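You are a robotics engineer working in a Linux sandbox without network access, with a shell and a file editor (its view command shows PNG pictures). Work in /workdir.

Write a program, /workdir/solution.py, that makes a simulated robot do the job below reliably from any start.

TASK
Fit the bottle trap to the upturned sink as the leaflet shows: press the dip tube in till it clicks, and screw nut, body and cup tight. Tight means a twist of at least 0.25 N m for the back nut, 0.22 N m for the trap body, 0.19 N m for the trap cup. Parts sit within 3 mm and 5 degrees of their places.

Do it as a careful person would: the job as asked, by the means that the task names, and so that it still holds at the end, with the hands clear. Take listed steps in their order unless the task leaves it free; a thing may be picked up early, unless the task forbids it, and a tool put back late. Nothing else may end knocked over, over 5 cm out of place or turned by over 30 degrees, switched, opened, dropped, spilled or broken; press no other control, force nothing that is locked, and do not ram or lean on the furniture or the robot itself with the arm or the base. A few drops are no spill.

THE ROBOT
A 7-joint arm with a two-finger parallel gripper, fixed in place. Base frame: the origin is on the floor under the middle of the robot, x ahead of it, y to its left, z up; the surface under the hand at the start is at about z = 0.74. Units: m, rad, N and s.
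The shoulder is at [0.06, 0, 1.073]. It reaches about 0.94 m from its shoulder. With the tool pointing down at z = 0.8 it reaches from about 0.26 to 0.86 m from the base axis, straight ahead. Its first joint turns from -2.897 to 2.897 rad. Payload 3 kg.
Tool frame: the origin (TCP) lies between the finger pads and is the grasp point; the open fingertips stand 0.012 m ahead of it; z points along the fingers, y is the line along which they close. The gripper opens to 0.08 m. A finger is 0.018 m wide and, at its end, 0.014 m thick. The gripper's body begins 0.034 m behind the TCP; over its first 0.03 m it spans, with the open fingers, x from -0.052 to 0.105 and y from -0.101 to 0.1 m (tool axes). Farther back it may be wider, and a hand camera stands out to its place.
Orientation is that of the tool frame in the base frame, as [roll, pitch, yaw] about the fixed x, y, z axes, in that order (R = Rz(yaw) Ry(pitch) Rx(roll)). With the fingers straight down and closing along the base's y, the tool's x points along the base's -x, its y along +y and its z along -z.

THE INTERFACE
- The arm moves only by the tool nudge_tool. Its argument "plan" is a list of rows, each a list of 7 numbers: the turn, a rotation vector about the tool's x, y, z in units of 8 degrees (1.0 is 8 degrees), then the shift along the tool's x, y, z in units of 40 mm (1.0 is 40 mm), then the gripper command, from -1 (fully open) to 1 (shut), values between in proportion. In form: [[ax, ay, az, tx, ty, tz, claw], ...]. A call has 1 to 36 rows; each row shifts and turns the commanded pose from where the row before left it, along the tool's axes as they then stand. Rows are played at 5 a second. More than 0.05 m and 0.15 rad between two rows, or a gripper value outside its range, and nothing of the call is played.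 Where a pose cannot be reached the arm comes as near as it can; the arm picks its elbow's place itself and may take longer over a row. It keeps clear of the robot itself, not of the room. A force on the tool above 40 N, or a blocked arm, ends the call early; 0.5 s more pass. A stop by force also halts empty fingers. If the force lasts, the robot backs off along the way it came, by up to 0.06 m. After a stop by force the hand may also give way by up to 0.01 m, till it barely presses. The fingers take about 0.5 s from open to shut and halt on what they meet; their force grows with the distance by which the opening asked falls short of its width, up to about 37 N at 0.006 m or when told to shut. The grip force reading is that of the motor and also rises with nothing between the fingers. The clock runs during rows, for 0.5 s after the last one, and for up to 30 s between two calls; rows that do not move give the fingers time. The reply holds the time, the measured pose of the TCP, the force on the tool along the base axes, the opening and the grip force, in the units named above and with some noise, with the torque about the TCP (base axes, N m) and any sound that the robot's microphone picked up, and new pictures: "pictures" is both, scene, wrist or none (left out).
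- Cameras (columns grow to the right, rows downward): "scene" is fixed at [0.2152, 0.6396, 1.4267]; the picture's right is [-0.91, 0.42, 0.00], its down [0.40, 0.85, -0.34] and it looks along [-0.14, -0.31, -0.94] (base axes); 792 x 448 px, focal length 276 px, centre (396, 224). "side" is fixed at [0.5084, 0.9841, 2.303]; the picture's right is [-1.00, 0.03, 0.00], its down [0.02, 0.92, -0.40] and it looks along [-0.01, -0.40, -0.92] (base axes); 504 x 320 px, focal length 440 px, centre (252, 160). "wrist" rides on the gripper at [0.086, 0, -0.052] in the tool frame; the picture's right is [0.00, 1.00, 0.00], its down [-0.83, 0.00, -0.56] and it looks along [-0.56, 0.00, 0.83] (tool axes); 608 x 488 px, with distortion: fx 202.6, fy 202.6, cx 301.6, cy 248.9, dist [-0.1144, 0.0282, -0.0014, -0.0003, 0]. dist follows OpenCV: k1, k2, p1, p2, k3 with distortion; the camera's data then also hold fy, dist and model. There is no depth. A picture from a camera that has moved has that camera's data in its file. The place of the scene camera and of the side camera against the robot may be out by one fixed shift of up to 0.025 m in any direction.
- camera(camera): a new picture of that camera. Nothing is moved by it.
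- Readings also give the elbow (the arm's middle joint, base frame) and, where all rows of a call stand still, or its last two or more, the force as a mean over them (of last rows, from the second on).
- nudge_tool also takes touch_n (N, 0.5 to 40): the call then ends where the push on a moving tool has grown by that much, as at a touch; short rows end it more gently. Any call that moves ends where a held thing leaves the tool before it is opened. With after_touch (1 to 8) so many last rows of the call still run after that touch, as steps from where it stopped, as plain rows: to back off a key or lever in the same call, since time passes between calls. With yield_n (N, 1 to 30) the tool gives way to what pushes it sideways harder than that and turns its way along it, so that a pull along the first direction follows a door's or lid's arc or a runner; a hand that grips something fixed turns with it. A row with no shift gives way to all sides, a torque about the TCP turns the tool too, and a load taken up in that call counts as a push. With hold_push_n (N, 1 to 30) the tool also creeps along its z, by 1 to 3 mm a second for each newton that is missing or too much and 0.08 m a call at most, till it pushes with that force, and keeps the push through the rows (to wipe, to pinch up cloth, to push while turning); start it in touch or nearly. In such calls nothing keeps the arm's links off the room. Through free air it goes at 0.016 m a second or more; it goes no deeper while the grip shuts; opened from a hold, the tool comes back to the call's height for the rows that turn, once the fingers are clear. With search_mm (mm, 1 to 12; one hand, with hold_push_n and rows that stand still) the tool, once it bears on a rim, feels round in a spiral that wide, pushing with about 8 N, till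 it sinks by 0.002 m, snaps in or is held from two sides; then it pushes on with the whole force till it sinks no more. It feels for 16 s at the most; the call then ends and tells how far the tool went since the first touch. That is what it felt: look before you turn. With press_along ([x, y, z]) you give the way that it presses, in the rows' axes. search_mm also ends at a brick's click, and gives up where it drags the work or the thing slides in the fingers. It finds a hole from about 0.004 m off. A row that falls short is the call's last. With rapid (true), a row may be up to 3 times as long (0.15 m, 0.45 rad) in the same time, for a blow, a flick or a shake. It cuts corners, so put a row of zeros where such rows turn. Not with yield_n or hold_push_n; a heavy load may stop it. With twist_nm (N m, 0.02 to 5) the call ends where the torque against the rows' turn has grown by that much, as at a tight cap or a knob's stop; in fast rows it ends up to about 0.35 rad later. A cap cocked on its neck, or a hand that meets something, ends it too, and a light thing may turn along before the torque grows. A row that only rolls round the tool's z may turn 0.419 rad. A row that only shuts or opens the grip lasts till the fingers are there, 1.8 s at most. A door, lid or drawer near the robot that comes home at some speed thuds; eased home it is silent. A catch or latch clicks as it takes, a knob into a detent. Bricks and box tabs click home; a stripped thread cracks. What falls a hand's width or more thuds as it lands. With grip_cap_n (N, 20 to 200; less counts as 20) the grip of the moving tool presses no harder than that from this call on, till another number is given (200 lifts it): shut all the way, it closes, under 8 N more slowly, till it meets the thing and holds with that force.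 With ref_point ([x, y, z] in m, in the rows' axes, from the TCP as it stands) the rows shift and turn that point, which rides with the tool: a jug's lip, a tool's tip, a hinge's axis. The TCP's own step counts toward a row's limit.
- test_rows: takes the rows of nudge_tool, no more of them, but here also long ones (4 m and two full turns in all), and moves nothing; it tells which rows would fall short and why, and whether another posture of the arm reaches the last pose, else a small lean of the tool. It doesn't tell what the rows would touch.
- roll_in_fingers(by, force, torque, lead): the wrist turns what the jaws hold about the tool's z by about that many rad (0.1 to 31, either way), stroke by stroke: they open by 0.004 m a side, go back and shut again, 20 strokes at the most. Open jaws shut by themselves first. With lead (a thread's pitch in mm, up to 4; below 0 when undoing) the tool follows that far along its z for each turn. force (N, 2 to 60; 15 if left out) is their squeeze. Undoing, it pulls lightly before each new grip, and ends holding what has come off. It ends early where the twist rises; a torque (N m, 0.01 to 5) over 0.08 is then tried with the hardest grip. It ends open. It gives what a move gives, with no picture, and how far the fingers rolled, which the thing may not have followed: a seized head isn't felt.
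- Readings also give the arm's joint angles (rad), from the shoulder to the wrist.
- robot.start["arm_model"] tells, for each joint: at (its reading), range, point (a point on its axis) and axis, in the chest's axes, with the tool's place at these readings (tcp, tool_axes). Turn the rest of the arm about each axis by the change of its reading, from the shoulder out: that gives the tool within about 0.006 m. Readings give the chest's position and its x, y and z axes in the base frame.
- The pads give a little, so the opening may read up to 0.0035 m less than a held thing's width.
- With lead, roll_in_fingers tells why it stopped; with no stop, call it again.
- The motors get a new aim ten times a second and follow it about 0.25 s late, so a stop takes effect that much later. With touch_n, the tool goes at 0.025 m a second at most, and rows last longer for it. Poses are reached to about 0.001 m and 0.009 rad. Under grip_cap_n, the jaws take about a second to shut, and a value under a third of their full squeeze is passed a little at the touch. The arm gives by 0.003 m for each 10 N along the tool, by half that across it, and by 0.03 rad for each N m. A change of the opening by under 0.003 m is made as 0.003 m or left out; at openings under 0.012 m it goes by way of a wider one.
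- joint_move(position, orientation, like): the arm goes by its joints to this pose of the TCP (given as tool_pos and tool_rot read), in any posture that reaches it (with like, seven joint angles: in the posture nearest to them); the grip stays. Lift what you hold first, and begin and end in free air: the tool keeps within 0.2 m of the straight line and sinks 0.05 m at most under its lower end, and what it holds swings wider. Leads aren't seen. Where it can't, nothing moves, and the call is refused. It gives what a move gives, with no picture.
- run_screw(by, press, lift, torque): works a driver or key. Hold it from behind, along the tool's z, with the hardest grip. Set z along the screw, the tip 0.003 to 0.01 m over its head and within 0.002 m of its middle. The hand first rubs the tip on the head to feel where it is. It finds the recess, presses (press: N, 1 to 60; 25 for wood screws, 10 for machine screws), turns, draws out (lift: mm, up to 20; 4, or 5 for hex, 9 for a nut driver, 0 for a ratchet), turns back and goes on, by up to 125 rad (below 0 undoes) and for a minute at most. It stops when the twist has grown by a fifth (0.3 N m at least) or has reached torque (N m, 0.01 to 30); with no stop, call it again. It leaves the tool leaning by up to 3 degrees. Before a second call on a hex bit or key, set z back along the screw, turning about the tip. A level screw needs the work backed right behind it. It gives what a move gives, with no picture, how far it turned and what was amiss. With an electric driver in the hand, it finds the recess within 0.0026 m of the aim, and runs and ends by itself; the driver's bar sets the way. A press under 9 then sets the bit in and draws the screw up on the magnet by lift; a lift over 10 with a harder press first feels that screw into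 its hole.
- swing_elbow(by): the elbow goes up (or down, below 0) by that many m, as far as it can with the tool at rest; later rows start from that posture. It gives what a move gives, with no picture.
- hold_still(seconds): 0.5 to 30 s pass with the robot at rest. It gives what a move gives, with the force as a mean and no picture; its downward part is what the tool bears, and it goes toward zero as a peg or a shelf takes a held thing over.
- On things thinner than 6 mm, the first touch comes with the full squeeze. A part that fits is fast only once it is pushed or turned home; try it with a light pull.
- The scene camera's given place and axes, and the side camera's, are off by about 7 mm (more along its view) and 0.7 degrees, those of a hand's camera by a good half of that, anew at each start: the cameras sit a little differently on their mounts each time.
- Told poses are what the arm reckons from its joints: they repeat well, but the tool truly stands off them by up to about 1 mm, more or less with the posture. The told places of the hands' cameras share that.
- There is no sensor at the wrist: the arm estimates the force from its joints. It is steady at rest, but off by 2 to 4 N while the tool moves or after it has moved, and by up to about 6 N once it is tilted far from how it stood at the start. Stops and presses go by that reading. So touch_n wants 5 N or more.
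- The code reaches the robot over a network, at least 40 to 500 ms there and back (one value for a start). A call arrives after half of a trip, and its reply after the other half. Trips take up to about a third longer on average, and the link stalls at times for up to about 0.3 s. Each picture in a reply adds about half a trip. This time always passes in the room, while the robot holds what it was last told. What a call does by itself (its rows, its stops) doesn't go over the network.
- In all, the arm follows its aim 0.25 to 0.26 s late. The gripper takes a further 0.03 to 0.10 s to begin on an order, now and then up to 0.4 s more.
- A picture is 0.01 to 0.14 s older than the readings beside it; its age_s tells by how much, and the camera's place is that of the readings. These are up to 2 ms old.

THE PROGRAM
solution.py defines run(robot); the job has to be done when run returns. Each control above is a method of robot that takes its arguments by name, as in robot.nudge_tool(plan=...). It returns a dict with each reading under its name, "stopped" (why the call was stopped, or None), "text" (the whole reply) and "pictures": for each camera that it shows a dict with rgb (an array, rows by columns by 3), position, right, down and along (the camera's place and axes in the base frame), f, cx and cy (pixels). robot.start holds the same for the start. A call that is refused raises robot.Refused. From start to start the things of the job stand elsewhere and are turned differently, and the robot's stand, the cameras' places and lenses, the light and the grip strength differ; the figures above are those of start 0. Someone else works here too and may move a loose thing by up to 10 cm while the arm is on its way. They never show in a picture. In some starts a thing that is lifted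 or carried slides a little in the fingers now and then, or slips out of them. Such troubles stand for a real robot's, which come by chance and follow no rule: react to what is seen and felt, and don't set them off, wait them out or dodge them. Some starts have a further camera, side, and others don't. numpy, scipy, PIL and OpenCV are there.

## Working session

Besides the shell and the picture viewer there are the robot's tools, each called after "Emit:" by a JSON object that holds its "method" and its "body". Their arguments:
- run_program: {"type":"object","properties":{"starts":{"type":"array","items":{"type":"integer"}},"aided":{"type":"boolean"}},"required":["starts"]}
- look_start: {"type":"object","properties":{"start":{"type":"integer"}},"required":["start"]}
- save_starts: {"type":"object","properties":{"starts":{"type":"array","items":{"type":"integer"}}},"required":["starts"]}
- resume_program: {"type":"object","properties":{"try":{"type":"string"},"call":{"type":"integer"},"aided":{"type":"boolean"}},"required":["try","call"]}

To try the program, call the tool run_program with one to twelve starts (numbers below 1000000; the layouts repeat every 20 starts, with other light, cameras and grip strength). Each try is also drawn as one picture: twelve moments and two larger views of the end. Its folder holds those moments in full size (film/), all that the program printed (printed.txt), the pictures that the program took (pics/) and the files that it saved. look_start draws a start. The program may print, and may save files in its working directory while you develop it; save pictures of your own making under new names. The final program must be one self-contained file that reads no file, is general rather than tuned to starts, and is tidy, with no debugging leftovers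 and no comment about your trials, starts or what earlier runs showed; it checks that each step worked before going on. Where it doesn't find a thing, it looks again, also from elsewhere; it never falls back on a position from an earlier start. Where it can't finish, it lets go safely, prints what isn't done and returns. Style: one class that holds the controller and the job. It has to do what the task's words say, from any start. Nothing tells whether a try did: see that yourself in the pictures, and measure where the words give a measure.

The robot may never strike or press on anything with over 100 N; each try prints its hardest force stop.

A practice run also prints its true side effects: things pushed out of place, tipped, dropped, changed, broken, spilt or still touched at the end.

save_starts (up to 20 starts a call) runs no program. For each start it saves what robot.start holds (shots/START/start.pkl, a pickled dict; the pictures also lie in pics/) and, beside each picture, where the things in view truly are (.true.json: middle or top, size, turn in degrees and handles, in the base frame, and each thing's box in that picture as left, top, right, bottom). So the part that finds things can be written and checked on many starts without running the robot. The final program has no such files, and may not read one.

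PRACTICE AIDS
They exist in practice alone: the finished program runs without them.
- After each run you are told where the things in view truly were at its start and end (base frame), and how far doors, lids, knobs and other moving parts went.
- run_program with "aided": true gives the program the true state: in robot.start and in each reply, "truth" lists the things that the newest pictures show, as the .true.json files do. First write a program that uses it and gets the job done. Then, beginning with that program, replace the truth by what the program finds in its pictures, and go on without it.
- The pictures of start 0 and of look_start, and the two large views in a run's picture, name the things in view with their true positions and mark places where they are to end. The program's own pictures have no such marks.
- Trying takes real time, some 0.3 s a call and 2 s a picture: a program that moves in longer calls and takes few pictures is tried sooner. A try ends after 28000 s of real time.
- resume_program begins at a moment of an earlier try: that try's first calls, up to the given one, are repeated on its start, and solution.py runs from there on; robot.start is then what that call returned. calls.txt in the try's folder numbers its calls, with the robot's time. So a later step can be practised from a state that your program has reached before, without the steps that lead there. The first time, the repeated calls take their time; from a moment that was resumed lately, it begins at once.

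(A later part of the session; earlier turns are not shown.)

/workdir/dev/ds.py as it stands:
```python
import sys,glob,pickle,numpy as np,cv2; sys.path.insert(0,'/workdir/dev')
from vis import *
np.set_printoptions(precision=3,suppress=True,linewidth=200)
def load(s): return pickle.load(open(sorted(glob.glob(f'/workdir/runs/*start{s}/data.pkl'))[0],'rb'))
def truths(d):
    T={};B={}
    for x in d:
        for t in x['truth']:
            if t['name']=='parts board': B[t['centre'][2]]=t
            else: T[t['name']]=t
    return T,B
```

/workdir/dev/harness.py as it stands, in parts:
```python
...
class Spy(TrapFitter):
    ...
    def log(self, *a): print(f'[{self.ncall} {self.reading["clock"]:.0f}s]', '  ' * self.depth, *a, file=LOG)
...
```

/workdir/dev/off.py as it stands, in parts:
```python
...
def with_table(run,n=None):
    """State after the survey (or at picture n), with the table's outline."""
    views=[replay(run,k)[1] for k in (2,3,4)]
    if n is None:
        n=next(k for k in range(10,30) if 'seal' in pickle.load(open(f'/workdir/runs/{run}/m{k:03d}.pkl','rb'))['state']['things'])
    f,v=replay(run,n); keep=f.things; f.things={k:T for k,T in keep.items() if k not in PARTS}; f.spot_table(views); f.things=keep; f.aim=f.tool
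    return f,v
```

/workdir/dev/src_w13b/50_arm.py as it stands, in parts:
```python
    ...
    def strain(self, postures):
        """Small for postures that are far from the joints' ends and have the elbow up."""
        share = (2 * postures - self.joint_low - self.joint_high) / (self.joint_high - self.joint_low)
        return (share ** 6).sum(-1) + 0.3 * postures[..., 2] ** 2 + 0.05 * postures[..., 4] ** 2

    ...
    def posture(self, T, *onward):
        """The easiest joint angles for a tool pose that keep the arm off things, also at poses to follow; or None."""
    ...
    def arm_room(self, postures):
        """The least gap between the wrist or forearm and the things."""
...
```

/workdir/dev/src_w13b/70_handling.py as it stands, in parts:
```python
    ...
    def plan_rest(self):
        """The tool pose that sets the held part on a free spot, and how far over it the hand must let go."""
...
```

```bash
cd /workdir; f(){ awk -F'[][ ]' "\$2>=$2 && \$2<=$3" runs/$1/log.txt | sed 's/ q [-0-9. ]* \([-0-9.]*\)  */ q7 \1 /' | cut -c1-190; }; f 054_start52 276 312 | grep -v '^\[[0-9]* [0-9]*s\] *[<>] regrip'; echo; f 054_start54 296 322
```

```text
[276 570s]        . nudge 1  p [491.4 370.8 958. ] e [ 0.2  0.5 -0.3] F [ 0.4 -1.8  1. ] tz -0.12 op 63.8 q7  
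[277 572s]        . nudge 11  p [492.1 370.4 958.3] e [0.9 0.1 0. ] F [ 0.8 -2.   0.3] tz -0.01 op 63.8 q7  
[278 573s]        . nudge 1  p [491.9 370.6 958.1] e [ 0.7  0.3 -0.8] F [ 0.3 -1.8  0.1] tz -0.04 op 63.8 q7  
[279 575s]        . nudge 1  p [491.9 370.8 958.2] e [ 0.7  0.5 -0.7] F [ 0.3 -1.7  0.2] tz -0.03 op 45.5 q7  
[280 582s]      . nudge 35 {'hold_push_n': 14, 'twist_nm': 0.38} p [491.4 371.1 956.6] e [0.2 0.8 0. ] F [-3.6 -4.2 13.9] tz 0.13 op 45.5 q7  
[281 584s]      . nudge 7 {'hold_push_n': 2} p [491.4 371.1 956.6] e [0.2 0.8 0. ] F [-0.6 -1.7  2.8] tz 0.15 op 45.5 q7  
[282 585s]        . nudge 1  p [491.5 370.6 954.9] e [ 0.3  0.3 -1.7] F [ 0.6 -1.7  0.7] tz 0.05 op 63.5 q7  
[283 588s]        . nudge 11  p [491.4 370.7 954.9] e [ 0.2  0.4 -1.7] F [ 0.7 -1.7  1. ] tz -0.07 op 63.5 q7  
[284 589s]        . nudge 1  p [491.4 370.5 957.1] e [ 0.2  0.2 -1.4] F [-0.1 -1.9  0.6] tz -0.10 op 63.5 q7  
[285 590s]        . nudge 1  p [491.4 370.6 957. ] e [ 0.2  0.3 -1.5] F [-0.1 -1.5  0.5] tz -0.11 op 45.5 q7  
[286 592s]      . nudge 35 {'hold_push_n': 14, 'twist_nm': 0.38} p [492. 371. 957.] e [0. 0. 0.] F [ 0.1 -1.3  1.6] tz -0.43 op 45.8 q7  stopped in row 5: the torque grew by the amount asked
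[286 592s]      > tighten body
[287 593s]        . nudge 4 {'hold_push_n': 16} p [492.1 371.  957. ] e [0.1 0.  0. ] F [-3.2 -5.  15.6] tz 0.16 op 45.8 q7  
[288 595s]        . nudge 4 {'hold_push_n': 16} p [492.5 371.  956.9] e [0.5 0.  0. ] F [-2.4 -5.9 17.6] tz 0.27 op 45.8 q7  
[289 596s]        . nudge 4 {'hold_push_n': 16} p [492.7 370.7 956.9] e [ 0.7 -0.3  0. ] F [-0.3 -3.9 16.4] tz 0.33 op 45.8 q7  
[290 598s]        . nudge 4 {'hold_push_n': 16} p [493.  370.6 956.9] e [ 1.  -0.4  0. ] F [ 0.3 -3.4 14.7] tz 0.30 op 45.8 q7  
[291 599s]        . nudge 4 {'hold_push_n': 16} p [493.2 370.6 956.8] e [ 1.2 -0.4  0. ] F [ 0.2 -3.8 14.7] tz 0.33 op 45.8 q7  
[292 600s]        . nudge 4 {'hold_push_n': 16} p [493.7 370.4 956.7] e [ 1.7 -0.6  0. ] F [ 0.6 -5.7 16.7] tz 0.33 op 45.8 q7  
[293 602s]        . nudge 4 {'hold_push_n': 16} p [494.  370.3 956.7] e [ 2.  -0.7  0. ] F [ 0.6 -5.9 16.6] tz 0.34 op 45.8 q7  
[294 603s]        . nudge 4 {'hold_push_n': 16} p [494.2 370.2 956.8] e [ 2.2 -0.8  0. ] F [ 1. -6. 17.] tz 0.32 op 45.5 q7  
[295 604s]        . nudge 4 {'hold_push_n': 16} p [494.4 370.2 956.9] e [ 2.4 -0.8  0. ] F [ 0.9 -6.3 16.9] tz 0.19 op 45.5 q7  
[296 606s]        . nudge 4 {'hold_push_n': 16} p [495.4 369.9 956.8] e [ 3.4 -1.1  0. ] F [ 2.2 -7.2 16.2] tz 0.19 op 45.5 q7  
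[297 607s]        . nudge 4 {'hold_push_n': 16} p [494.9 369.9 956.8] e [ 2.9 -1.1  0. ] F [ 3.7 -5.7 15.4] tz 0.09 op 45.2 q7  
[298 608s]        . nudge 4 {'hold_push_n': 16} p [495.4 369.7 956.8] e [ 3.4 -1.3  0. ] F [ 2.9 -7.2 16.4] tz 0.01 op 44.9 q7  
[299 610s]        . nudge 4 {'hold_push_n': 16} p [495.7 369.3 956.9] e [0. 0. 0.] F [ 6.7 -6.8 15.6] tz 0.05 op 44.7 q7  
[300 611s]        . nudge 4 {'hold_push_n': 16} p [496.1 369.  956.9] e [ 0.4 -0.3  0. ] F [ 6.7 -6.3 15.6] tz 0.21 op 44.4 q7  
[301 613s]        . nudge 7 {'hold_push_n': 2} p [495.3 368.6 957. ] e [-0.4 -0.7  0. ] F [ 7.1 -6.1  2. ] tz 0.00 op 44.4 q7  
[301 613s]      < tighten = False  (43s)
[302 615s]        . nudge 1  p [495.4 368.6 956.9] e [-0.3 -0.7 -0.1] F [-0.4 -1.7  0.6] tz -0.23 op 63.5 q7  
[303 616s]        . nudge 2  p [491.8 371.  955.9] e [0. 0. 0.] F [ 0.8 -2.   0.5] tz -0.09 op 63.5 q7  
[304 616s]        . nudge 1  p [490.7 370.2 958.1] e [-0.5 -0.  -0.4] F [ 0.5 -1.2  0.6] tz -0.19 op 63.5 q7  
[305 618s]        . nudge 1  p [490.7 370.6 958.2] e [-0.5  0.4 -0.3] F [ 0.4 -1.3  0.8] tz -0.18 op 45.5 q7  
[306 620s]      . nudge 35 {'hold_push_n': 14, 'twist_nm': 0.38} p [491.9 370.6 955.6] e [0. 0. 0.] F [-0.1 -1.2  0.1] tz -0.20 op 44.4 q7  stopped in row 5: the torque grew by the amount as
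[306 620s]      > tighten body
[307 621s]        . nudge 4 {'hold_push_n': 16} p [492.  370.6 955.4] e [ 0.1 -0.   0. ] F [-3.6 -5.4 16.4] tz 0.46 op 44.7 q7  
[308 622s]        . nudge 4 {'hold_push_n': 16} p [492.1 370.7 955.3] e [0.2 0.1 0. ] F [-4.  -5.9 16.9] tz 0.59 op 44.7 q7  
[309 624s]        . nudge 4 {'hold_push_n': 16} p [492.2 370.7 955.2] e [0.3 0.1 0. ] F [-3.3 -5.1 14.6] tz 0.83 op 44.7 q7  
[310 626s]        . nudge 7 {'hold_push_n': 2} p [492.1 370.6 955.2] e [ 0.2 -0.   0. ] F [-0.2 -2.   2.6] tz 0.69 op 44.7 q7  
[310 626s]      < tighten = True  (14s)
[311 626s]      . nudge 1  p [492.2 370.7 954.4] e [ 0.3  0.1 -0.8] F [ 0.6 -1.1  0.3] tz -0.02 op 63.8 q7  
[312 628s]      . nudge 6  p [492.  370.2 994.4] e [ 0.1 -0.4 -0.8] F [ 0.7 -2.6  0. ] tz -0.21 op 63.8 q7  
[312 628s]    < screw = True  (250s)
[312 628s]    > inspect body
[312 628s]      > seen_on_stack body

[296 652s]        . nudge 11  p [ 459.3 -122.2  959.5] e [-0.4 -0.3 -1. ] F [-1.5  1.7 -0.4] tz 0.10 op 63.4 q7  
[297 653s]        . nudge 1  p [ 459.8 -122.5  959.8] e [ 0.1 -0.6 -0.7] F [-1.2  2.  -0.5] tz 0.09 op 63.4 q7  
[298 654s]        . nudge 1  p [ 460.5 -121.8  960. ] e [ 0.8  0.1 -0.5] F [ 1.9  3.7 -0.5] tz 0.02 op 45.2 q7  
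[298 654s]      < regrip = None  (5s)
[299 664s]      . nudge 35 {'hold_push_n': 14, 'twist_nm': 0.38} p [ 460.5 -122.2  956.9] e [ 0.8 -0.3  0. ] F [-4.7  2.4 13.7] tz 0.10 op 44.9 q7  
[300 666s]      . nudge 7 {'hold_push_n': 2} p [ 460.4 -122.2  957. ] e [ 0.7 -0.3  0. ] F [-0.2  0.9  0.2] tz 0.11 op 44.9 q7  
[300 666s]      > regrip body
[301 667s]        . nudge 1  p [ 460.4 -122.2  956.9] e [ 0.7 -0.3 -0.1] F [ 0.   0.8 -0.1] tz 0.11 op 64.0 q7  
[302 670s]        . nudge 11  p [ 459.6 -121.5  956.4] e [-0.1  0.4 -0.6] F [-0.8  0.8  0.2] tz 0.08 op 64.0 q7  
[303 671s]        . nudge 1  p [ 459.9 -121.8  957.6] e [ 0.2  0.1 -0.9] F [-0.5  0.7 -0.4] tz -0.05 op 64.0 q7  
[304 673s]        . nudge 1  p [ 460.2 -121.6  958.9] e [0.5 0.3 0.4] F [1.3 3.  1.5] tz -0.12 op 44.9 q7  
[304 673s]      < regrip = None  (5s)
[305 679s]      . nudge 35 {'hold_push_n': 14, 'twist_nm': 0.38} p [ 460.7 -121.9  958.3] e [0. 0. 0.] F [0.1 1.  0.6] tz 0.19 op 44.9 q7  stopped in row 17: the torque grew by the amount as
[305 679s]      > tighten body
[306 680s]        . nudge 4 {'hold_push_n': 16} p [ 460.7 -121.9  958.2] e [-0. -0. -0.] F [-4.4  2.  16.7] tz 0.10 op 44.9 q7  
[307 682s]        . nudge 4 {'hold_push_n': 16} p [ 460.8 -122.   958.2] e [ 0.1 -0.1  0. ] F [-4.9  2.3 16.6] tz 0.00 op 44.9 q7  
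[308 683s]        . nudge 4 {'hold_push_n': 16} p [ 460.8 -122.   958.2] e [ 0.1 -0.1  0. ] F [-5.1  1.9 16.5] tz -0.05 op 44.9 q7  
[309 685s]        . nudge 4 {'hold_push_n': 16} p [ 460.8 -122.   958.2] e [ 0.1 -0.1  0. ] F [-4.7  2.1 16.6] tz -0.06 op 44.9 q7  
[310 686s]        . nudge 4 {'hold_push_n': 16} p [ 460.8 -122.   958.2] e [ 0.1 -0.1  0. ] F [-4.7  2.2 16.4] tz 0.00 op 44.9 q7  
[311 688s]        . nudge 4 {'hold_push_n': 16} p [ 460.9 -122.   958.2] e [ 0.2 -0.1  0. ] F [-5.   2.  16.5] tz 0.15 op 44.9 q7  
[312 689s]        . nudge 4 {'hold_push_n': 16} p [ 460.9 -122.   958.2] e [ 0.2 -0.1  0. ] F [-4.4  2.3 14.1] tz 0.09 op 44.9 q7  
[313 691s]        . nudge 7 {'hold_push_n': 2} p [ 460.9 -122.   958.2] e [ 0.2 -0.1  0. ] F [0.4 0.4 2.5] tz 0.21 op 44.9 q7  
[313 691s]      < tighten = False  (27s)
[313 691s]      > regrip body
[314 692s]        . nudge 1  p [ 460.8 -121.9  957. ] e [ 0.1 -0.  -1.2] F [1.  0.6 0.2] tz 0.07 op 63.7 q7  
[315 694s]        . nudge 6  p [ 461.  -121.8  956.6] e [ 0.3  0.1 -1.6] F [ 0.3 -0.4  0. ] tz 0.04 op 63.7 q7  
[316 695s]        . nudge 1  p [ 459.9 -122.4  957.1] e [ 0.2 -0.4 -1.4] F [ 1.  -0.2 -0.3] tz -0.21 op 63.7 q7  
[317 697s]        . nudge 1  p [ 460.6 -121.8  956.9] e [ 0.9  0.2 -1.6] F [3.3 2.1 0.3] tz -0.06 op 45.5 q7  
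[317 697s]      < regrip = None  (4s)
[318 705s]      . nudge 35 {'hold_push_n': 14, 'twist_nm': 0.38} p [ 460.5 -121.9  955.7] e [0. 0. 0.] F [ 1.2  1.  -0.4] tz -0.02 op 45.2 q7  stopped in row 24: the torque grew by the amoun
[318 705s]      > tighten body
[319 706s]        . nudge 4 {'hold_push_n': 16} p [ 460.7 -121.9  955.6] e [0.2 0.  0. ] F [-5.6  1.8 15.9] tz 0.45 op 45.2 q7  
[320 708s]        . nudge 4 {'hold_push_n': 16} p [ 460.7 -122.   955.5] e [ 0.2 -0.1  0. ] F [-5.5  2.6 16. ] tz 0.50 op 45.2 q7  
[321 709s]        . nudge 4 {'hold_push_n': 16} p [ 460.7 -121.9  955.5] e [0.2 0.  0. ] F [-5.3  1.9 15.8] tz 0.47 op 45.2 q7  
[322 711s]        . nudge 4 {'hold_push_n': 16} p [ 460.8 -122.   955.5] e [ 0.3 -0.1  0. ] F [-5.8  2.2 15.4] tz 0.56 op 45.2 q7  
```

```bash
cd /workdir; python - <<'EOF'
import glob,re,numpy as np
R={'nut':[],'body':[],'cup':[]}
for f in sorted(glob.glob('runs/05[24]_*/log.txt')):
    L=open(f).read().split('\n'); cur=None
    for l in L:
        if '> regrip' in l: cur=[l.split()[-1],[]]
        elif '< regrip' in l:
            if len(cur[1])>1: R[cur[0]].append((cur[1][-2][0],cur[1][-1][1],'RAISED' in l))
            if 'RAISED' in l: print(f,l[:100],cur)
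            cur=None
        elif cur and ' tz ' in l:
            e=re.search(r' e \[([^\]]*)\]',l).group(1).split(); cur[1].append((float(e[2]),float(re.search(r' op (\S+)',l).group(1))))
for n,r in R.items():
    a=np.array(r); print(n,len(a),np.percentile(a[:,0],[0,5,25,50,75,95,100]))
EOF
awk -F'[][ ]' '$2>=84 && $2<=125' runs/054_start61/log.txt | sed 's/ q [-0-9. ]*/ /' | cut -c1-190
```

```text
runs/054_start50/log.txt [268 541s]      < regrip = RAISED RuntimeError('the fingers do not sit well on the body')  (6s) ['body', [(-0.1, 64.0), (-2.0, 64.0), (-2.2, 64.0), (-2.2, 54.3)]]
runs/054_start56/log.txt [351 668s]      < regrip = RAISED RuntimeError('the fingers do not sit well on the body')  (6s) ['body', [(0.0, 64.2), (-1.5, 64.2), (-2.2, 64.2), (-1.3, 54.3)]]
nut 135 [-2.3  -2.   -1.25 -0.7  -0.2   0.6   1.  ]
body 124 [-2.2 -1.8 -1.3 -0.9 -0.5  0.   0.7]
cup 81 [-2.7 -2.3 -1.6 -1.1 -0.5  0.   1.2]
[84 169s]          . joint 0  p [155.6 781.2 894. ] e [-0.3 -0.  -0.3] F [ 0.8 -0.9 -1.9] tz 0.15 op 67.0 
[85 170s]          . nudge 1 {'pictures': 'wrist'} p [156.  781.1 894.1] e [ 0.1 -0.1 -0.2] F [ 0.7 -1.  -1.8] tz 0.15 op 67.0 
[86 173s]          . joint 0  p [178.6 779.7 894.4] e [0.1 0.1 0.1] F [-0.3 -1.1  0.3] tz -0.03 op 67.0 
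[87 174s]          . nudge 1 {'pictures': 'wrist'} p [178.9 779.7 894.4] e [0.4 0.1 0.1] F [-0.6 -1.4 -0.2] tz -0.05 op 67.0 
[87 174s]          < match nut = [0.814,[169.7 792.1 749.7]]  (2s)
[87 174s]        < look_closely = [0.814,[169.7 792.1 749.7]]  (9s)
[87 174s]      < locate = None nut at [168.  793.9 756.3] tilt 20.8 (9s)
[87 174s]      < plan_grasp nut = plan(cost 1.8 slant 20 h 21 op 67 skew 0)  (0s)
[87 174s]      > pick nut plan(cost 1.8 slant 20 h 21 op 67 skew 0)
[88 177s]        . nudge 1  p [178.9 779.7 894.4] e [0.4 0.1 0.1] F [-0.5 -1.4 -0.2] tz -0.04 op 67.0 
[89 178s]        . joint 0  p [160.7 795.4 805.2] e [-0.  -0.1  0.2] F [ 0.7 -1.2  0.2] tz 0.04 op 67.0 
[90 179s]        . nudge 1 {'pictures': 'wrist'} p [160.8 795.4 805.3] e [ 0.1 -0.1  0.3] F [ 1.5 -1.6 -0.1] tz 0.05 op 67.0 
[91 182s]        . nudge 11 {'touch_n': 8} p [164.6 796.8 773.6] e [ 0.4 -0.4  0.4] F [-0.2 -1.5  0. ] tz 0.01 op 67.0 
[92 183s]        . nudge 4 {'touch_n': 8} p [164.8 797.7 769.5] e [0.2 0.3 0.3] F [-0.6 -2.5 -0.2] tz 0.00 op 67.0 
[93 184s]        . nudge 1  p [164.8 797.7 769.5] e [0.2 0.3 0.3] F [-0.6 -2.2 -0.2] tz 0.00 op 50.3 
[94 186s]        . nudge 6  p [164.7 797.2 809.2] e [ 0.1 -0.2 -0. ] F [-0.2 -0.8 -0.8] tz -0.02 op 50.3 
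[95 187s]        . nudge 1 {'pictures': 'wrist'} p [164.7 797.2 809.1] e [ 0.1 -0.2 -0.1] F [-0.3 -1.1 -0.6] tz -0.01 op 50.3 
[95 187s]        < check_load view = None nut at [167.8 797.3 785.9] tilt 36.2 load [ 5.4  0.1 29. ] axis [-58.9  -1.3 -80.8] (1s)
[96 188s]        . nudge 2  p [160.8 777.5 809.2] e [ 0.3 -0.3  0. ] F [-0.8 -1.4 -0.3] tz 0.04 op 50.3 
[96 188s]      < pick = None  (14s)
[96 188s]    < fetch = None  (24s)
[96 188s]    > set_on nut
[96 188s]      > hover nut
[97 190s]        . nudge 2  p [160.9 777.2 839.3] e [ 0.1 -0.3  0.1] F [ 0.6 -2.  -2.2] tz 0.05 op 50.3 
[98 193s]        . joint 0  p [392.8 362.4 930.7] e [-0.  -0.3  0.1] F [ 1.3  0.5 -1.5] tz 0.25 op 50.3 
[99 194s]        . nudge 1 {'pictures': 'wrist'} p [392.9 362.5 930.6] e [ 0.1 -0.2 -0. ] F [ 1.2  0.4 -1.4] tz 0.24 op 50.3 
[99 194s]        < check_load view = None nut at [381.9 368.9 911. ] tilt 0.3 load [ 5.3  0.  29. ] axis [-58.9  -0.5 -80.8] (0s)
[99 194s]        < track_stack [view] = True sink at [382.  368.8 807. ] tilt 0.0 axis [382.  368.8 740. ] (0s)
[100 196s]        . nudge 3  p [392.8 362.5 909.7] e [-0.3  0.1  0.1] F [ 1.  -0.1  0.2] tz 0.16 op 50.3 
[101 196s]        . nudge 1 {'pictures': 'wrist'} p [392.6 362.6 909.3] e [-0.5  0.2 -0.3] F [0.5 0.3 0.2] tz 0.18 op 50.3 
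[101 196s]        < check_load view = None nut at [381.6 369.2 889.7] tilt 0.4 load [ 5.3  0.  29. ] axis [-58.9  -0.3 -80.8] (0s)
[101 196s]        < track_stack [view] = True sink at [382.1 368.8 807. ] tilt 0.0 axis [382.1 368.8 740. ] (0s)
[101 196s]      < hover = arr  (12s)
[102 198s]      . nudge 3  p [392.9 362.8 904. ] e [-0.4  0.4  0.5] F [-0.6 -0.6 -1.1] tz 0.15 op 50.3 
[103 202s]        . nudge 35 {'touch_n': 6} p [393.1 362.9 891.1] e [-0.2  0.5 -0. ] F [0.3 0.2 0.6] tz 0.14 op 50.3 stopped in row 16: the force on the tool changed by as much as was asked;
[103 202s]      < lower 103.000 = 124.533  (5s)
[104 203s]      . nudge 1  p [392.9 362.6 894.4] e [-0.3  0.2 -0.2] F [-0.2 -1.3  0. ] tz -0.02 op 50.3 
[105 204s]      . nudge 1  p [393.8 362.4 894.5] e [-0.3  0.   0.4] F [-0.4 -0.7  0.8] tz 0.01 op 50.3 
[106 206s]        . nudge 25 {'touch_n': 6} p [393.9 362.1 891.3] e [-0.2 -0.3  0. ] F [ 0.5 -0.5  1.9] tz 0.05 op 50.3 stopped in row 7: the force on the tool changed by as much as was aske
[106 206s]      < lower 103.000 = 124.720  (3s)
[107 206s]      . nudge 1  p [393.9 362.1 894.5] e [-0.1 -0.3 -0.3] F [ 0.  -0.6 -0.9] tz -0.04 op 50.3 
[108 207s]      . nudge 1  p [394.  363.3 894.4] e [0.3 0.1 0.1] F [ 0.  -0.5 -1.2] tz -0.02 op 50.3 
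[109 209s]        . nudge 25 {'touch_n': 6} p [394.1 362.7 891.7] e [ 0.4 -0.5 -0. ] F [ 0.5 -1.6  0.3] tz 0.01 op 50.3 stopped in row 6: the force on the tool changed by as much as was aske
[109 209s]      < lower 103.000 = 125.107  (2s)
[110 210s]      . nudge 1  p [393.9 363.2 895.4] e [0.2 0.  0.2] F [-0.8 -0.2 -1.7] tz -0.01 op 50.3 
[111 210s]      . nudge 1  p [392.7 363.1 894.1] e [-0.1 -0.  -0.5] F [ 0.1 -0.2 -1.4] tz 0.04 op 50.3 
[112 212s]        . nudge 25 {'touch_n': 6} p [393.  362.7 891. ] e [ 0.2 -0.4 -0. ] F [ 0.3 -1.7  0.8] tz 0.04 op 50.3 stopped in row 7: the force on the tool changed by as much as was aske
[112 212s]      < lower 103.000 = 124.407  (3s)
[113 213s]      . nudge 1  p [392.6 362.9 894.1] e [-0.1 -0.2 -0.4] F [ 1.1 -0.9  0.1] tz 0.05 op 50.3 
[114 214s]      . nudge 1  p [392.7 362.9 894.1] e [0.4 0.6 0.2] F [ 1.  -1.   0.2] tz 0.03 op 50.3 
[115 216s]        . nudge 25 {'touch_n': 6} p [392.9 362.5 890.6] e [ 0.6  0.2 -0. ] F [ 0.7 -0.4  0.6] tz 0.10 op 50.3 stopped in row 7: the force on the tool changed by as much as was aske
[115 216s]      < lower 103.000 = 124.046  (2s)
[116 217s]      . nudge 1  p [392.8 362.7 894.4] e [0.5 0.4 0.3] F [1.  0.2 0.4] tz 0.10 op 50.3 
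[117 218s]      . nudge 1  p [392.4 361.4 894.6] e [-0.3 -0.2  1. ] F [ 1.1 -0.7 -0.3] tz 0.11 op 50.3 
[118 220s]        . nudge 26 {'touch_n': 6} p [393.1 362.3 890.8] e [ 0.4  0.7 -0. ] F [1.7 0.6 0.7] tz 0.17 op 50.3 stopped in row 8: the force on the tool changed by as much as was asked; 
[118 220s]      < lower 103.000 = 124.246  (3s)
[119 220s]      . nudge 1  p [392.8 361.1 893.7] e [ 0.1 -0.5 -0.6] F [-0.1  0.7 -1.2] tz 0.09 op 50.3 
[120 221s]      . nudge 1  p [393.9 361.1 893.5] e [ 0.2 -0.5 -0.3] F [-0.3  0.  -0.7] tz 0.03 op 50.3 
[121 223s]        . nudge 24 {'touch_n': 6} p [394.  361.7 891.1] e [ 0.3  0.1 -0. ] F [ 0.   0.1 -0.6] tz 0.03 op 50.3 stopped in row 7: the force on the tool changed by as much as was aske
[121 223s]      < lower 103.000 = 124.546  (2s)
[122 224s]      . nudge 1  p [393.8 361.8 894.5] e [ 0.2  0.1 -0.1] F [ 0.4  0.  -1. ] tz 0.00 op 50.3 
[123 225s]      . nudge 1  p [395.1 362.5 894.1] e [0.1 0.2 0. ] F [ 0.7 -0.4 -2.3] tz 0.01 op 50.3 
[124 226s]        . nudge 25 {'touch_n': 6} p [394.9 362.4 891.5] e [-0.1  0.1 -0. ] F [ 0.5 -0.1 -1. ] tz 0.09 op 50.3 stopped in row 6: the force on the tool changed by as much as was aske
[124 226s]      < lower 103.000 = 124.946  (2s)
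[125 227s]      . nudge 1  p [394.7 362.3 895.3] e [-0.3 -0.1  0.3] F [ 0.5 -0.1 -1.3] tz 0.05 op 50.3 
```

View /workdir/runs/054_start56/film.png

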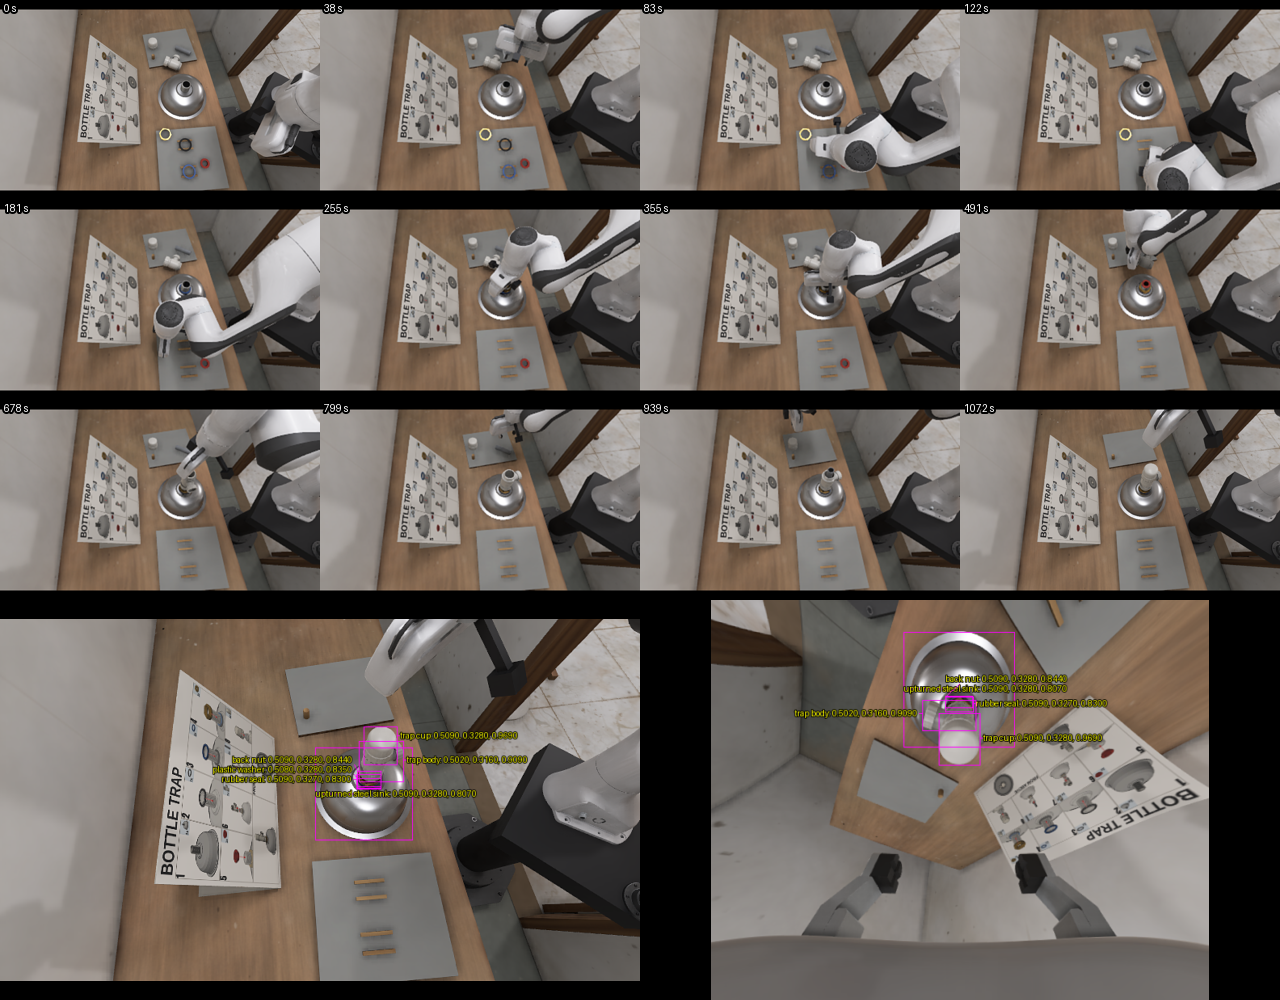

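```bash
cd /workdir; grep -h "robot's body\|would meet" runs/*/log.txt | sed 's/.* q /q /' | cut -c1-220 | sort | uniq | head -20; python - <<'EOF'
import glob,re,numpy as np
Q=[]
for f in sorted(glob.glob('runs/05[024]_*/log.txt')+glob.glob('runs/049_*/log.txt')):
    for l in open(f):
        m=re.search(r' q ((?:-?\d\.\d\d ){7})',l)
        if m and 'joint' in l: Q.append([float(x) for x in m.group(1).split()])
Q=np.array(Q); print(len(Q)); np.set_printoptions(precision=2,suppress=True)
print(np.percentile(Q,[0,0.1,1,50,99,99.9,100],axis=0))
EOF
```

```text
[170 359s]        . nudge 1  p [-21.8 392.6 942.8] e [0. 0. 0.] F [-0.5 -1.6 -0.7] tz 0.08 op 62.3 j7 -1.77 out of reach, approached as far as the arm can: row 1 (row 1: the arm would meet the robot's body; short by 0.01
[171 359s]        . joint 0  p [-21.8 392.6 942.8] e [0. 0. 0.] F [-0.5 -1.6 -0.7] tz 0.08 op 62.3 j7 -1.77 out of reach, approached as far as the arm can: row 1 (row 1: the arm would meet the robot's body; short by 0.01
[172 360s]        . nudge 2  p [-21.8 392.6 942.7] e [0. 0. 0.] F [-0.5 -1.5 -0.7] tz 0.07 op 62.3 j7 -1.77 out of reach, approached as far as the arm can: row 1 (row 1: the arm would meet the robot's body; short by 0.02
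[173 360s]        . joint 0  p [-21.8 392.6 942.7] e [0. 0. 0.] F [-0.5 -1.5 -0.7] tz 0.07 op 62.3 j7 -1.77 out of reach, approached as far as the arm can: row 1 (row 1: the arm would meet the robot's body; short by 0.02
[174 361s]        . nudge 3  p [-21.8 392.6 942.7] e [0. 0. 0.] F [-0.5 -1.5 -0.7] tz 0.07 op 62.3 j7 -1.77 out of reach, approached as far as the arm can: row 1 (row 1: the arm would meet the robot's body; short by 0.02
[175 361s]        . joint 0  p [-21.8 392.6 942.7] e [0. 0. 0.] F [-0.5 -1.5 -0.7] tz 0.07 op 62.3 j7 -1.77 out of reach, approached as far as the arm can: row 1 (row 1: the arm would meet the robot's body; short by 0.02
[176 361s]        . joint 0  p [-21.8 392.6 942.7] e [0. 0. 0.] F [-0.5 -1.5 -0.7] tz 0.07 op 62.3 j7 -1.77 out of reach, approached as far as the arm can: row 1 (row 1: the arm would meet the robot's body; short by 0.02
[177 361s]        . joint 0  p [-21.8 392.6 942.7] e [0. 0. 0.] F [-0.5 -1.5 -0.7] tz 0.07 op 62.3 j7 -1.77 out of reach, approached as far as the arm can: row 1 (row 1: the arm would meet the robot's body; short by 0.02
[178 362s]        . nudge 4  p [-21.8 392.6 942.7] e [0. 0. 0.] F [-0.4 -1.5 -0.8] tz 0.08 op 62.3 j7 -1.77 out of reach, approached as far as the arm can: row 1 (row 1: the arm would meet the robot's body; short by 0.02
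[179 362s]        . joint 0  p [-21.8 392.6 942.7] e [0. 0. 0.] F [-0.4 -1.5 -0.8] tz 0.08 op 62.3 j7 -1.77 out of reach, approached as far as the arm can: row 1 (row 1: the arm would meet the robot's body; short by 0.02
[180 363s]        . nudge 5  p [-21.8 392.6 942.7] e [0. 0. 0.] F [-0.4 -1.6 -0.7] tz 0.08 op 62.3 j7 -1.77 out of reach, approached as far as the arm can: row 1 (row 1: the arm would meet the robot's body; short by 0.02
[181 363s]        . joint 0  p [-21.8 392.6 942.7] e [0. 0. 0.] F [-0.4 -1.6 -0.7] tz 0.08 op 62.3 j7 -1.77 out of reach, approached as far as the arm can: row 1 (row 1: the arm would meet the robot's body; short by 0.02
[182 364s]        . nudge 6  p [-21.8 392.6 942.7] e [0. 0. 0.] F [-0.5 -1.5 -0.7] tz 0.08 op 62.3 j7 -1.77 out of reach, approached as far as the arm can: row 1 (row 1: the arm would meet the robot's body; short by 0.02
[184 390s]        . nudge 1  p [  2.2 444.9 959.8] e [0. 0. 0.] F [0.  0.8 0.8] tz -0.10 op 80.0 j7 -1.40 out of reach, approached as far as the arm can: row 1 (row 1: the arm would meet the robot's body; short by 0.023 
[185 390s]        . joint 0  p [  2.2 444.9 959.8] e [0. 0. 0.] F [0.  0.8 0.8] tz -0.10 op 80.0 j7 -1.40 out of reach, approached as far as the arm can: row 1 (row 1: the arm would meet the robot's body; short by 0.023 
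[186 391s]        . nudge 3  p [  2.1 445.  959.8] e [0. 0. 0.] F [0.  0.8 1. ] tz -0.10 op 80.0 j7 -1.40 out of reach, approached as far as the arm can: row 1 (row 1: the arm would meet the robot's body; short by 0.021 
[187 391s]        . joint 0  p [  2.1 445.  959.8] e [0. 0. 0.] F [0.  0.8 1. ] tz -0.10 op 80.0 j7 -1.40 out of reach, approached as far as the arm can: row 1 (row 1: the arm would meet the robot's body; short by 0.021 
[188 391s]        . joint 0  p [  2.1 445.  959.8] e [0. 0. 0.] F [0.  0.8 1. ] tz -0.10 op 80.0 j7 -1.40 out of reach, approached as far as the arm can: row 1 (row 1: the arm would meet the robot's body; short by 0.021 
[189 391s]        . joint 0  p [  2.1 445.  959.8] e [0. 0. 0.] F [0.  0.8 1. ] tz -0.10 op 80.0 j7 -1.40 out of reach, approached as far as the arm can: row 1 (row 1: the arm would meet the robot's body; short by 0.021 
[190 393s]        . nudge 4  p [  2.1 445.  959.8] e [0. 0. 0.] F [-0.1  0.9  0.8] tz -0.10 op 80.0 j7 -1.40 out of reach, approached as far as the arm can: row 1 (row 1: the arm would meet the robot's body; short by 0.0
4875
[[-1.34 -0.62 -1.16  0.62 -2.48 -0.47 -3.46]
 [-1.2  -0.56 -0.99  0.69 -2.4  -0.47 -3.17]
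 [-0.77 -0.46 -0.31  0.89 -2.17 -0.42 -2.97]
 [ 0.75  0.2   0.02  2.2   0.    0.7  -0.08]
 [ 1.72  1.11  0.32  2.87  2.32  1.75  1.68]
 [ 2.3   1.23  1.43  2.92  2.47  2.    2.03]
 [ 2.31  1.32  1.92  2.96  2.71  2.12  2.04]]
```

```bash
cd /workdir/dev; cat off.py | head -60; cat x.sh; python - <<'EOF'
import pickle,glob
for f in sorted(glob.glob('../runs/054_start56/m*.pkl')):
    m=pickle.load(open(f,'rb'))
    if 255<m['call']<265: print(f,m['call'])
EOF
```

```text
import sys,glob,pickle,time; sys.path.insert(0,'/workdir/dev')
from ds import load,truths,grid
exec(''.join(open(f).read() for f in sorted(glob.glob('/workdir/src/[1-8]*.py'))))
np.set_printoptions(precision=2,suppress=True,linewidth=200)
NAMES={'sink':'upturned steel sink','seal':'rubber seal','washer':'plastic washer','nut':'back nut','gasket':'stepped gasket','body':'trap body','tube':'dip tube','cup':'trap cup','leaflet':'leaflet'}
_sh=build_shapes(); build_shapes=lambda:_sh
def camera_pose(p): return pose(p['position'],axes(p['along'],np.array(p['right'])))
def setup(s):
    d=load(s); st=pickle.load(open(f'/workdir/shots/{s%20}/start.pkl','rb'))
    f=TrapFitter(SimpleNamespace(Refused=OSError,start=st))
    Ms=[np.linalg.inv(pose(x['p'],x['R']))@camera_pose(x['pic']) for x in d]
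    f.told_mount=pose(np.median([m[:3,3] for m in Ms],0),turn(np.median([turn_of(m[:3,:3]) for m in Ms],0))); f.mount=f.told_mount.copy()
    V={}
    for x in d:
        v=f.develop(x['pic']); v.tool=pose(x['p'],x['R']); v.rgb=x['pic']['rgb']; v.truth={t['name']:t for t in x['truth']}; V.setdefault(x['tag'],[]).append(v)
    return f,V,d
def overlay(f,v,name,T,half=60,scale=3,hiders=(),gamma=0.75,draw=True):
    c=f.project(v,place(T,f.shapes[name].centre)); c=np.round(c)
    im=cv2.getRectSubPix(v.rgb[:,:,::-1].copy(),(2*half+1,2*half+1),(float(c[0]),float(c[1])))
    im=(255*(cv2.resize(im,None,fx=scale,fy=scale,interpolation=cv2.INTER_CUBIC)/255.)**gamma).astype('uint8')
    p,t,o,_=f.contour(v,name,T,hiders)
    for q,oo in zip((f.project(v,p)-c+half+0.5)*scale-0.5,o):
        if draw: cv2.circle(im,(int(q[0]*16),int(q[1]*16)),14,(0,255,0) if oo else (0,255,255),-1,cv2.LINE_AA,4)
    return im[::-1,::-1].copy()
def replay(run,n):
    """The controller's state and view at picture n of a run."""
    d=glob.glob(f'/workdir/runs/{run:03d}_*')[0] if isinstance(run,int) else '/workdir/runs/'+run
    m=pickle.load(open(f'{d}/m{n:03d}.pkl','rb')); s=int(d.split('start')[-1])
    f=TrapFitter(SimpleNamespace(Refused=OSError,start=pickle.load(open(f'/workdir/shots/{s%20}/start.pkl','rb'))))
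    vars(f).update(m['state']); f.reading=m['reading']; f.opening=0 if f.held else f.reading['opening']; f.span=GRIPS[f.held][0]*MM if f.held else None
    rgb=cv2.imread(f'{d}/v{n:03d}.jpg')[::-1,::-1,::-1].copy()
    ps=sorted(glob.glob(f'{d}/pics/*_wrist.png'),key=lambda p:int(p.split('/')[-1].split('_')[0])); first=int(sorted(glob.glob(f'{d}/m???.pkl'))[0][-7:-4])
    for p in ps[n-first:n-first+2]:
        exact=cv2.imread(p)[:,:,::-1].copy()
        if np.abs(exact.astype(int)-rgb).mean()<3.5: rgb=exact; break
    else: print('jpeg only',n)
    v=f.develop({**m['pic'],'rgb':rgb}); v.rgb=rgb; v.n=n; v.call=m['call']
    v.truth={t['name']:t for t in m['reading'].get('truth',[])}
    return f,v
def full(f,v,items,scale=2,gamma=0.75):
    im=(255*(cv2.resize(v.rgb[:,:,::-1].copy(),None,fx=scale,fy=scale,interpolation=cv2.INTER_CUBIC)/255.)**gamma).astype('uint8')
    for name,T,col in items:
        p,t,o,_=f.contour(v,name,T,f.others(name,'leaflet',*BOARDS))
        for q in (f.project(v,p)+0.5)*scale-0.5: cv2.circle(im,(int(q[0]*16),int(q[1]*16)),14,col,-1,cv2.LINE_AA,4)
    return im[::-1,::-1].copy()
def crop(f,v,point,items,half=70,scale=5,gamma=0.75):
    c=np.round(f.project(v,point))
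    im=cv2.getRectSubPix(v.rgb[:,:,::-1].copy(),(2*half+1,2*half+1),(float(c[0]),float(c[1])))
    im=(255*(cv2.resize(im,None,fx=scale,fy=scale,interpolation=cv2.INTER_CUBIC)/255.)**gamma).astype('uint8')
    for name,T,col in items:
        p,t,o,_=f.contour(v,name,T,f.others(name,'leaflet',*BOARDS))
        for q in (f.project(v,p)-c+half+0.5)*scale-0.5: cv2.circle(im,(int(q[0]*16),int(q[1]*16)),20,col,-1,cv2.LINE_AA,4)
    return im[::-1,::-1].copy()
def with_table(run,n=None):
    """State after the survey (or at picture n), with the table's outline."""
    views=[replay(run,k)[1] for k in (2,3,4)]
    if n is None:
        n=next(k for k in range(10,30) if 'seal' in pickle.load(open(f'/workdir/runs/{run}/m{k:03d}.pkl','rb'))['state']['things'])
    f,v=replay(run,n); keep=f.things; f.things={k:T for k,T in keep.items() if k not in PARTS}; f.spot_table(views); f.things=keep; f.aim=f.tool
    return f,v
# x.sh experiment.py : solution = src + harness + experiment
cd /workdir; cat src/*.py dev/harness.py $1 > solution.py; python -c "import solution" && rm -f log.txt
../runs/054_start56/m062.pkl 257
../runs/054_start56/m063.pkl 262
```

```bash
cd /workdir/dev; cat > t61.py <<'EOF'
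from off import *
f,v=with_table('054_start56',63)
f.span=0.0456
print(f.joint_low,f.joint_high)
inner=f.effort
def effort(T,*o):
    q=f.posture(T,*o); c=inner(T,*o)
    if q is not None: print(T[:3,3]*1000,q,'strain %.2f room %.0f cost %.2f'%(f.strain(q),1000*f.arm_room(q[None]),c))
    return c
f.effort=effort
t=time.time(); g,d=f.plan_rest(); print(g[:3,3]*1000,time.time()-t)
EOF
python t61.py | tail -30
```

```text
[-2.86 -1.73 -2.86  0.1  -2.86 -0.58 -3.65] [2.86 1.73 2.86 3.04 2.86 3.12 2.08]
[285.12 532.62 881.2 ] [ 2.46  1.21 -1.2   1.92  0.15  1.01  1.79] strain 1.49 room 109 cost 1.49
[285.12 532.62 851.2 ] 0.3662533760070801
```

```bash
cd /workdir/dev; cat > t61.py <<'EOF'
from off import *
f,v=with_table('054_start56',63)
f.span=0.0456
inner=f.effort
def strain(postures):
    share = (2 * postures - f.joint_low - f.joint_high) / (f.joint_high - f.joint_low)
    return (share ** 6).sum(-1) + 0.3 * postures[..., 2] ** 2 + 3*postures[..., 2] ** 6 + 0.05 * postures[..., 4] ** 2
f.strain=strain
def effort(T,*o):
    q=f.posture(T,*o); c=inner(T,*o)
    if q is not None: print(T[:3,3]*1000,q,'strain %.2f room %.0f cost %.2f'%(f.strain(q),1000*f.arm_room(q[None]),c))
    else: print(T[:3,3]*1000,None)
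    return c
f.effort=effort
t=time.time(); g,d=f.plan_rest(); print(g[:3,3]*1000,time.time()-t)
EOF
python t61.py | tail -50
```

```text
[280.36 537.64 881.2 ] None
[285.12 532.62 881.2 ] [ 2.46  1.21 -1.2   1.92  0.15  1.01  1.79] strain 10.39 room 109 cost 10.39
[276.74 509.41 881.2 ] [ 1.24  0.91  0.06  1.23 -0.3   1.99 -3.39] strain 0.61 room 101 cost 0.61
[278.18 502.64 881.2 ] None
[282.81 497.5  881.2 ] [ 2.44  0.99 -1.11  2.04 -0.1   0.97  1.98] strain 7.32 room 109 cost 7.32
[289.39 495.36 881.2 ] [ 2.57  0.94 -1.23  2.36 -0.45  0.35  1.98] strain 12.00 room 110 cost 12.00
[296.15 496.8  881.2 ] None
[284.01 520.62 881.2 ] [ 0.88  0.9   0.18  1.29  0.32  1.87 -2.67] strain 0.12 room 105 cost 0.12
[284.01 520.62 851.2 ] 0.6951436996459961
```

```bash
cd /workdir; f(){ awk -F'[][ ]' "\$2>=$2 && \$2<=$3" runs/$1/log.txt | sed 's/ q [-0-9. ]*/ /' | cut -c1-210; }; f 054_start57 180 204; echo; f 054_start58 178 196 | grep -A14 '> press'
```

```text
[180 383s]          . nudge 1  p [380.1 415.3 980.8] e [-0.1  0.  -0. ] F [-1.2 -0.3 -1.8] tz 0.06 op 24.3 
[181 385s]          . joint 0  p [382.3 417.4 934.7] e [-0.3  0.1 -0.4] F [-2.4  0.8 -0.9] tz 0.00 op 24.3 
[182 386s]          . joint 0  p [382.6 417.9 905.3] e [-0.   0.6  0.2] F [-2.1 -1.2 -2.2] tz -0.03 op 24.3 
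[183 387s]          . nudge 1 {'pictures': 'wrist'} p [382.5 417.6 905.3] e [-0.1  0.3  0.2] F [-2.1 -1.1 -2.3] tz -0.03 op 24.3 
[183 387s]          < track_stack [view] = True sink at [382.5 417.3 807. ] tilt 0.0 axis [382.5 417.3 740. ] (0s)
[184 388s]          . nudge 1  p [382.5 417.6 905.3] e [0.1 0.4 0.2] F [-2.1 -1.2 -2.3] tz -0.04 op 24.3 
[184 388s]        < stand_over = None  (3s)
[185 391s]        . nudge 21 {'touch_n': 6} p [382.6 417.7 895.8] e [0.2 0.5 0. ] F [-0.7  0.2  0.3] tz -0.01 op 24.3 stopped in row 13: the force on the tool changed by as much as was asked; the commanded pose
[186 392s]        . nudge 7 {'hold_push_n': 12} p [382.7 417.7 894.6] e [0. 0. 0.] F [-1.5  1.   0. ] tz -0.03 op 24.3 stopped in row 3: the force on the tool passed its limit at 40 N (the readings are from aft
[186 392s]      < press = RAISED RuntimeError('stopped in row 3: the force on the tool passed its limit at 40 N (the readings are from after the stop); the commanded pose is now the measured one')  (7s)
[186 392s]    < seat_gasket = RAISED RuntimeError('stopped in row 3: the force on the tool passed its limit at 40 N (the readings are from after the stop); the commanded pose is now the measured one')  (7s)
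[186 392s]    > let_go
[187 394s]      . nudge 1  p [382.7 417.8 894.7] e [0.  0.1 0.1] F [-1.5  1.   0.1] tz -0.02 op 54.3 
[188 396s]      . nudge 6  p [382.6 418.  934.4] e [-0.1  0.3 -0.2] F [-1.4  0.3 -1.7] tz -0.02 op 54.3 
[188 396s]    < let_go = None  (1s)
[188 396s]    > inspect gasket
[188 396s]      > seen_on_stack gasket
[189 398s]        . joint 0  p [380.7 414.7 981.2] e [ 0.2 -0.5  0.4] F [-2.6  1.1 -2. ] tz -0.08 op 54.3 
[190 398s]        . nudge 1 {'pictures': 'wrist'} p [380.7 414.8 981.1] e [ 0.2 -0.4  0.3] F [-2.5  1.3 -2.3] tz -0.09 op 54.3 
[191 402s]        . joint 0  p [383.9 414.7 980.5] e [-0.2 -0.3 -0.3] F [-2.  -0.8 -2.7] tz -0.04 op 54.3 
[192 403s]        . nudge 1 {'pictures': 'wrist'} p [383.8 414.8 980.4] e [-0.3 -0.2 -0.4] F [-2.  -0.8 -2.8] tz -0.03 op 54.3 
[192 403s]        < track_stack [view,view] = True sink at [382.7 417.3 807. ] tilt 0.0 axis [382.7 417.3 740. ] (0s)
[192 403s]      < seen_on_stack = True gasket at [382.8 417.9 876.1] tilt 0.6 sink at [382.7 417.3 807. ] tilt 0.0 (6s)
[192 403s]    < inspect = False  (6s)
[192 403s]    > seat_gasket
[192 403s]      > press gasket 0.024
[192 403s]        > stand_over 151.635 0.024 0.829
[193 405s]          . nudge 1  p [383.9 414.8 980.5] e [-0.2 -0.2 -0.3] F [-1.9 -0.8 -2.8] tz -0.02 op 24.3 
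[194 407s]          . joint 0  p [383.2 417.5 933.9] e [0.5 0.2 0.3] F [-1.8 -0.6 -0.7] tz -0.05 op 24.3 
[195 408s]          . joint 0  p [382.4 417.4 903.8] e [-0.3  0.1  0.2] F [-1.   0.2 -2.2] tz -0.05 op 24.3 
[196 409s]          . nudge 1 {'pictures': 'wrist'} p [382.3 417.3 903.7] e [-0.4  0.   0.1] F [-0.7  0.  -2.3] tz -0.05 op 24.3 
[196 409s]          < track_stack [view] = True sink at [382.4 417.3 807. ] tilt 0.0 axis [382.4 417.3 740. ] (0s)
[197 410s]          . nudge 1  p [382.3 417.3 903.7] e [-0.1  0.   0.1] F [-0.7  0.  -2.3] tz -0.05 op 24.3 
[197 410s]        < stand_over = None  (3s)
[198 412s]        . nudge 21 {'touch_n': 6} p [382.4 417.2 894.4] e [-0.  -0.1  0. ] F [-1.7 -0.8  0.9] tz 0.07 op 24.3 stopped in row 11: the force on the tool changed by as much as was asked; the commanded po
[199 415s]        . nudge 7 {'hold_push_n': 12} p [382.6 417.7 893.2] e [0.2 0.4 0. ] F [-3.7 -3.9 10.9] tz 0.04 op 24.3 
[200 417s]        . nudge 7 {'hold_push_n': 18} p [382.6 417.3 890.6] e [0.2 0.  0. ] F [-5.2 -6.6 16.9] tz 0.07 op 24.3 
[201 419s]        . nudge 7 {'hold_push_n': 23} p [382.6 417.3 890.6] e [0.2 0.  0. ] F [-6.7 -8.5 23.6] tz 0.04 op 24.3 
[202 421s]        . nudge 7 {'hold_push_n': 15} p [382.6 417.3 890.6] e [0.2 0.  0. ] F [-4.6 -5.9 14.9] tz 0.06 op 24.3 
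[203 423s]        . nudge 7 {'hold_push_n': 7} p [382.7 417.4 890.6] e [0.3 0.1 0. ] F [-2.7 -3.2  6.2] tz 0.03 op 24.3 
[204 425s]        . nudge 7 {'hold_push_n': 2} p [382.6 417.4 890.7] e [0.2 0.1 0. ] F [-1.6 -1.3  1.9] tz 0.05 op 24.3 
```

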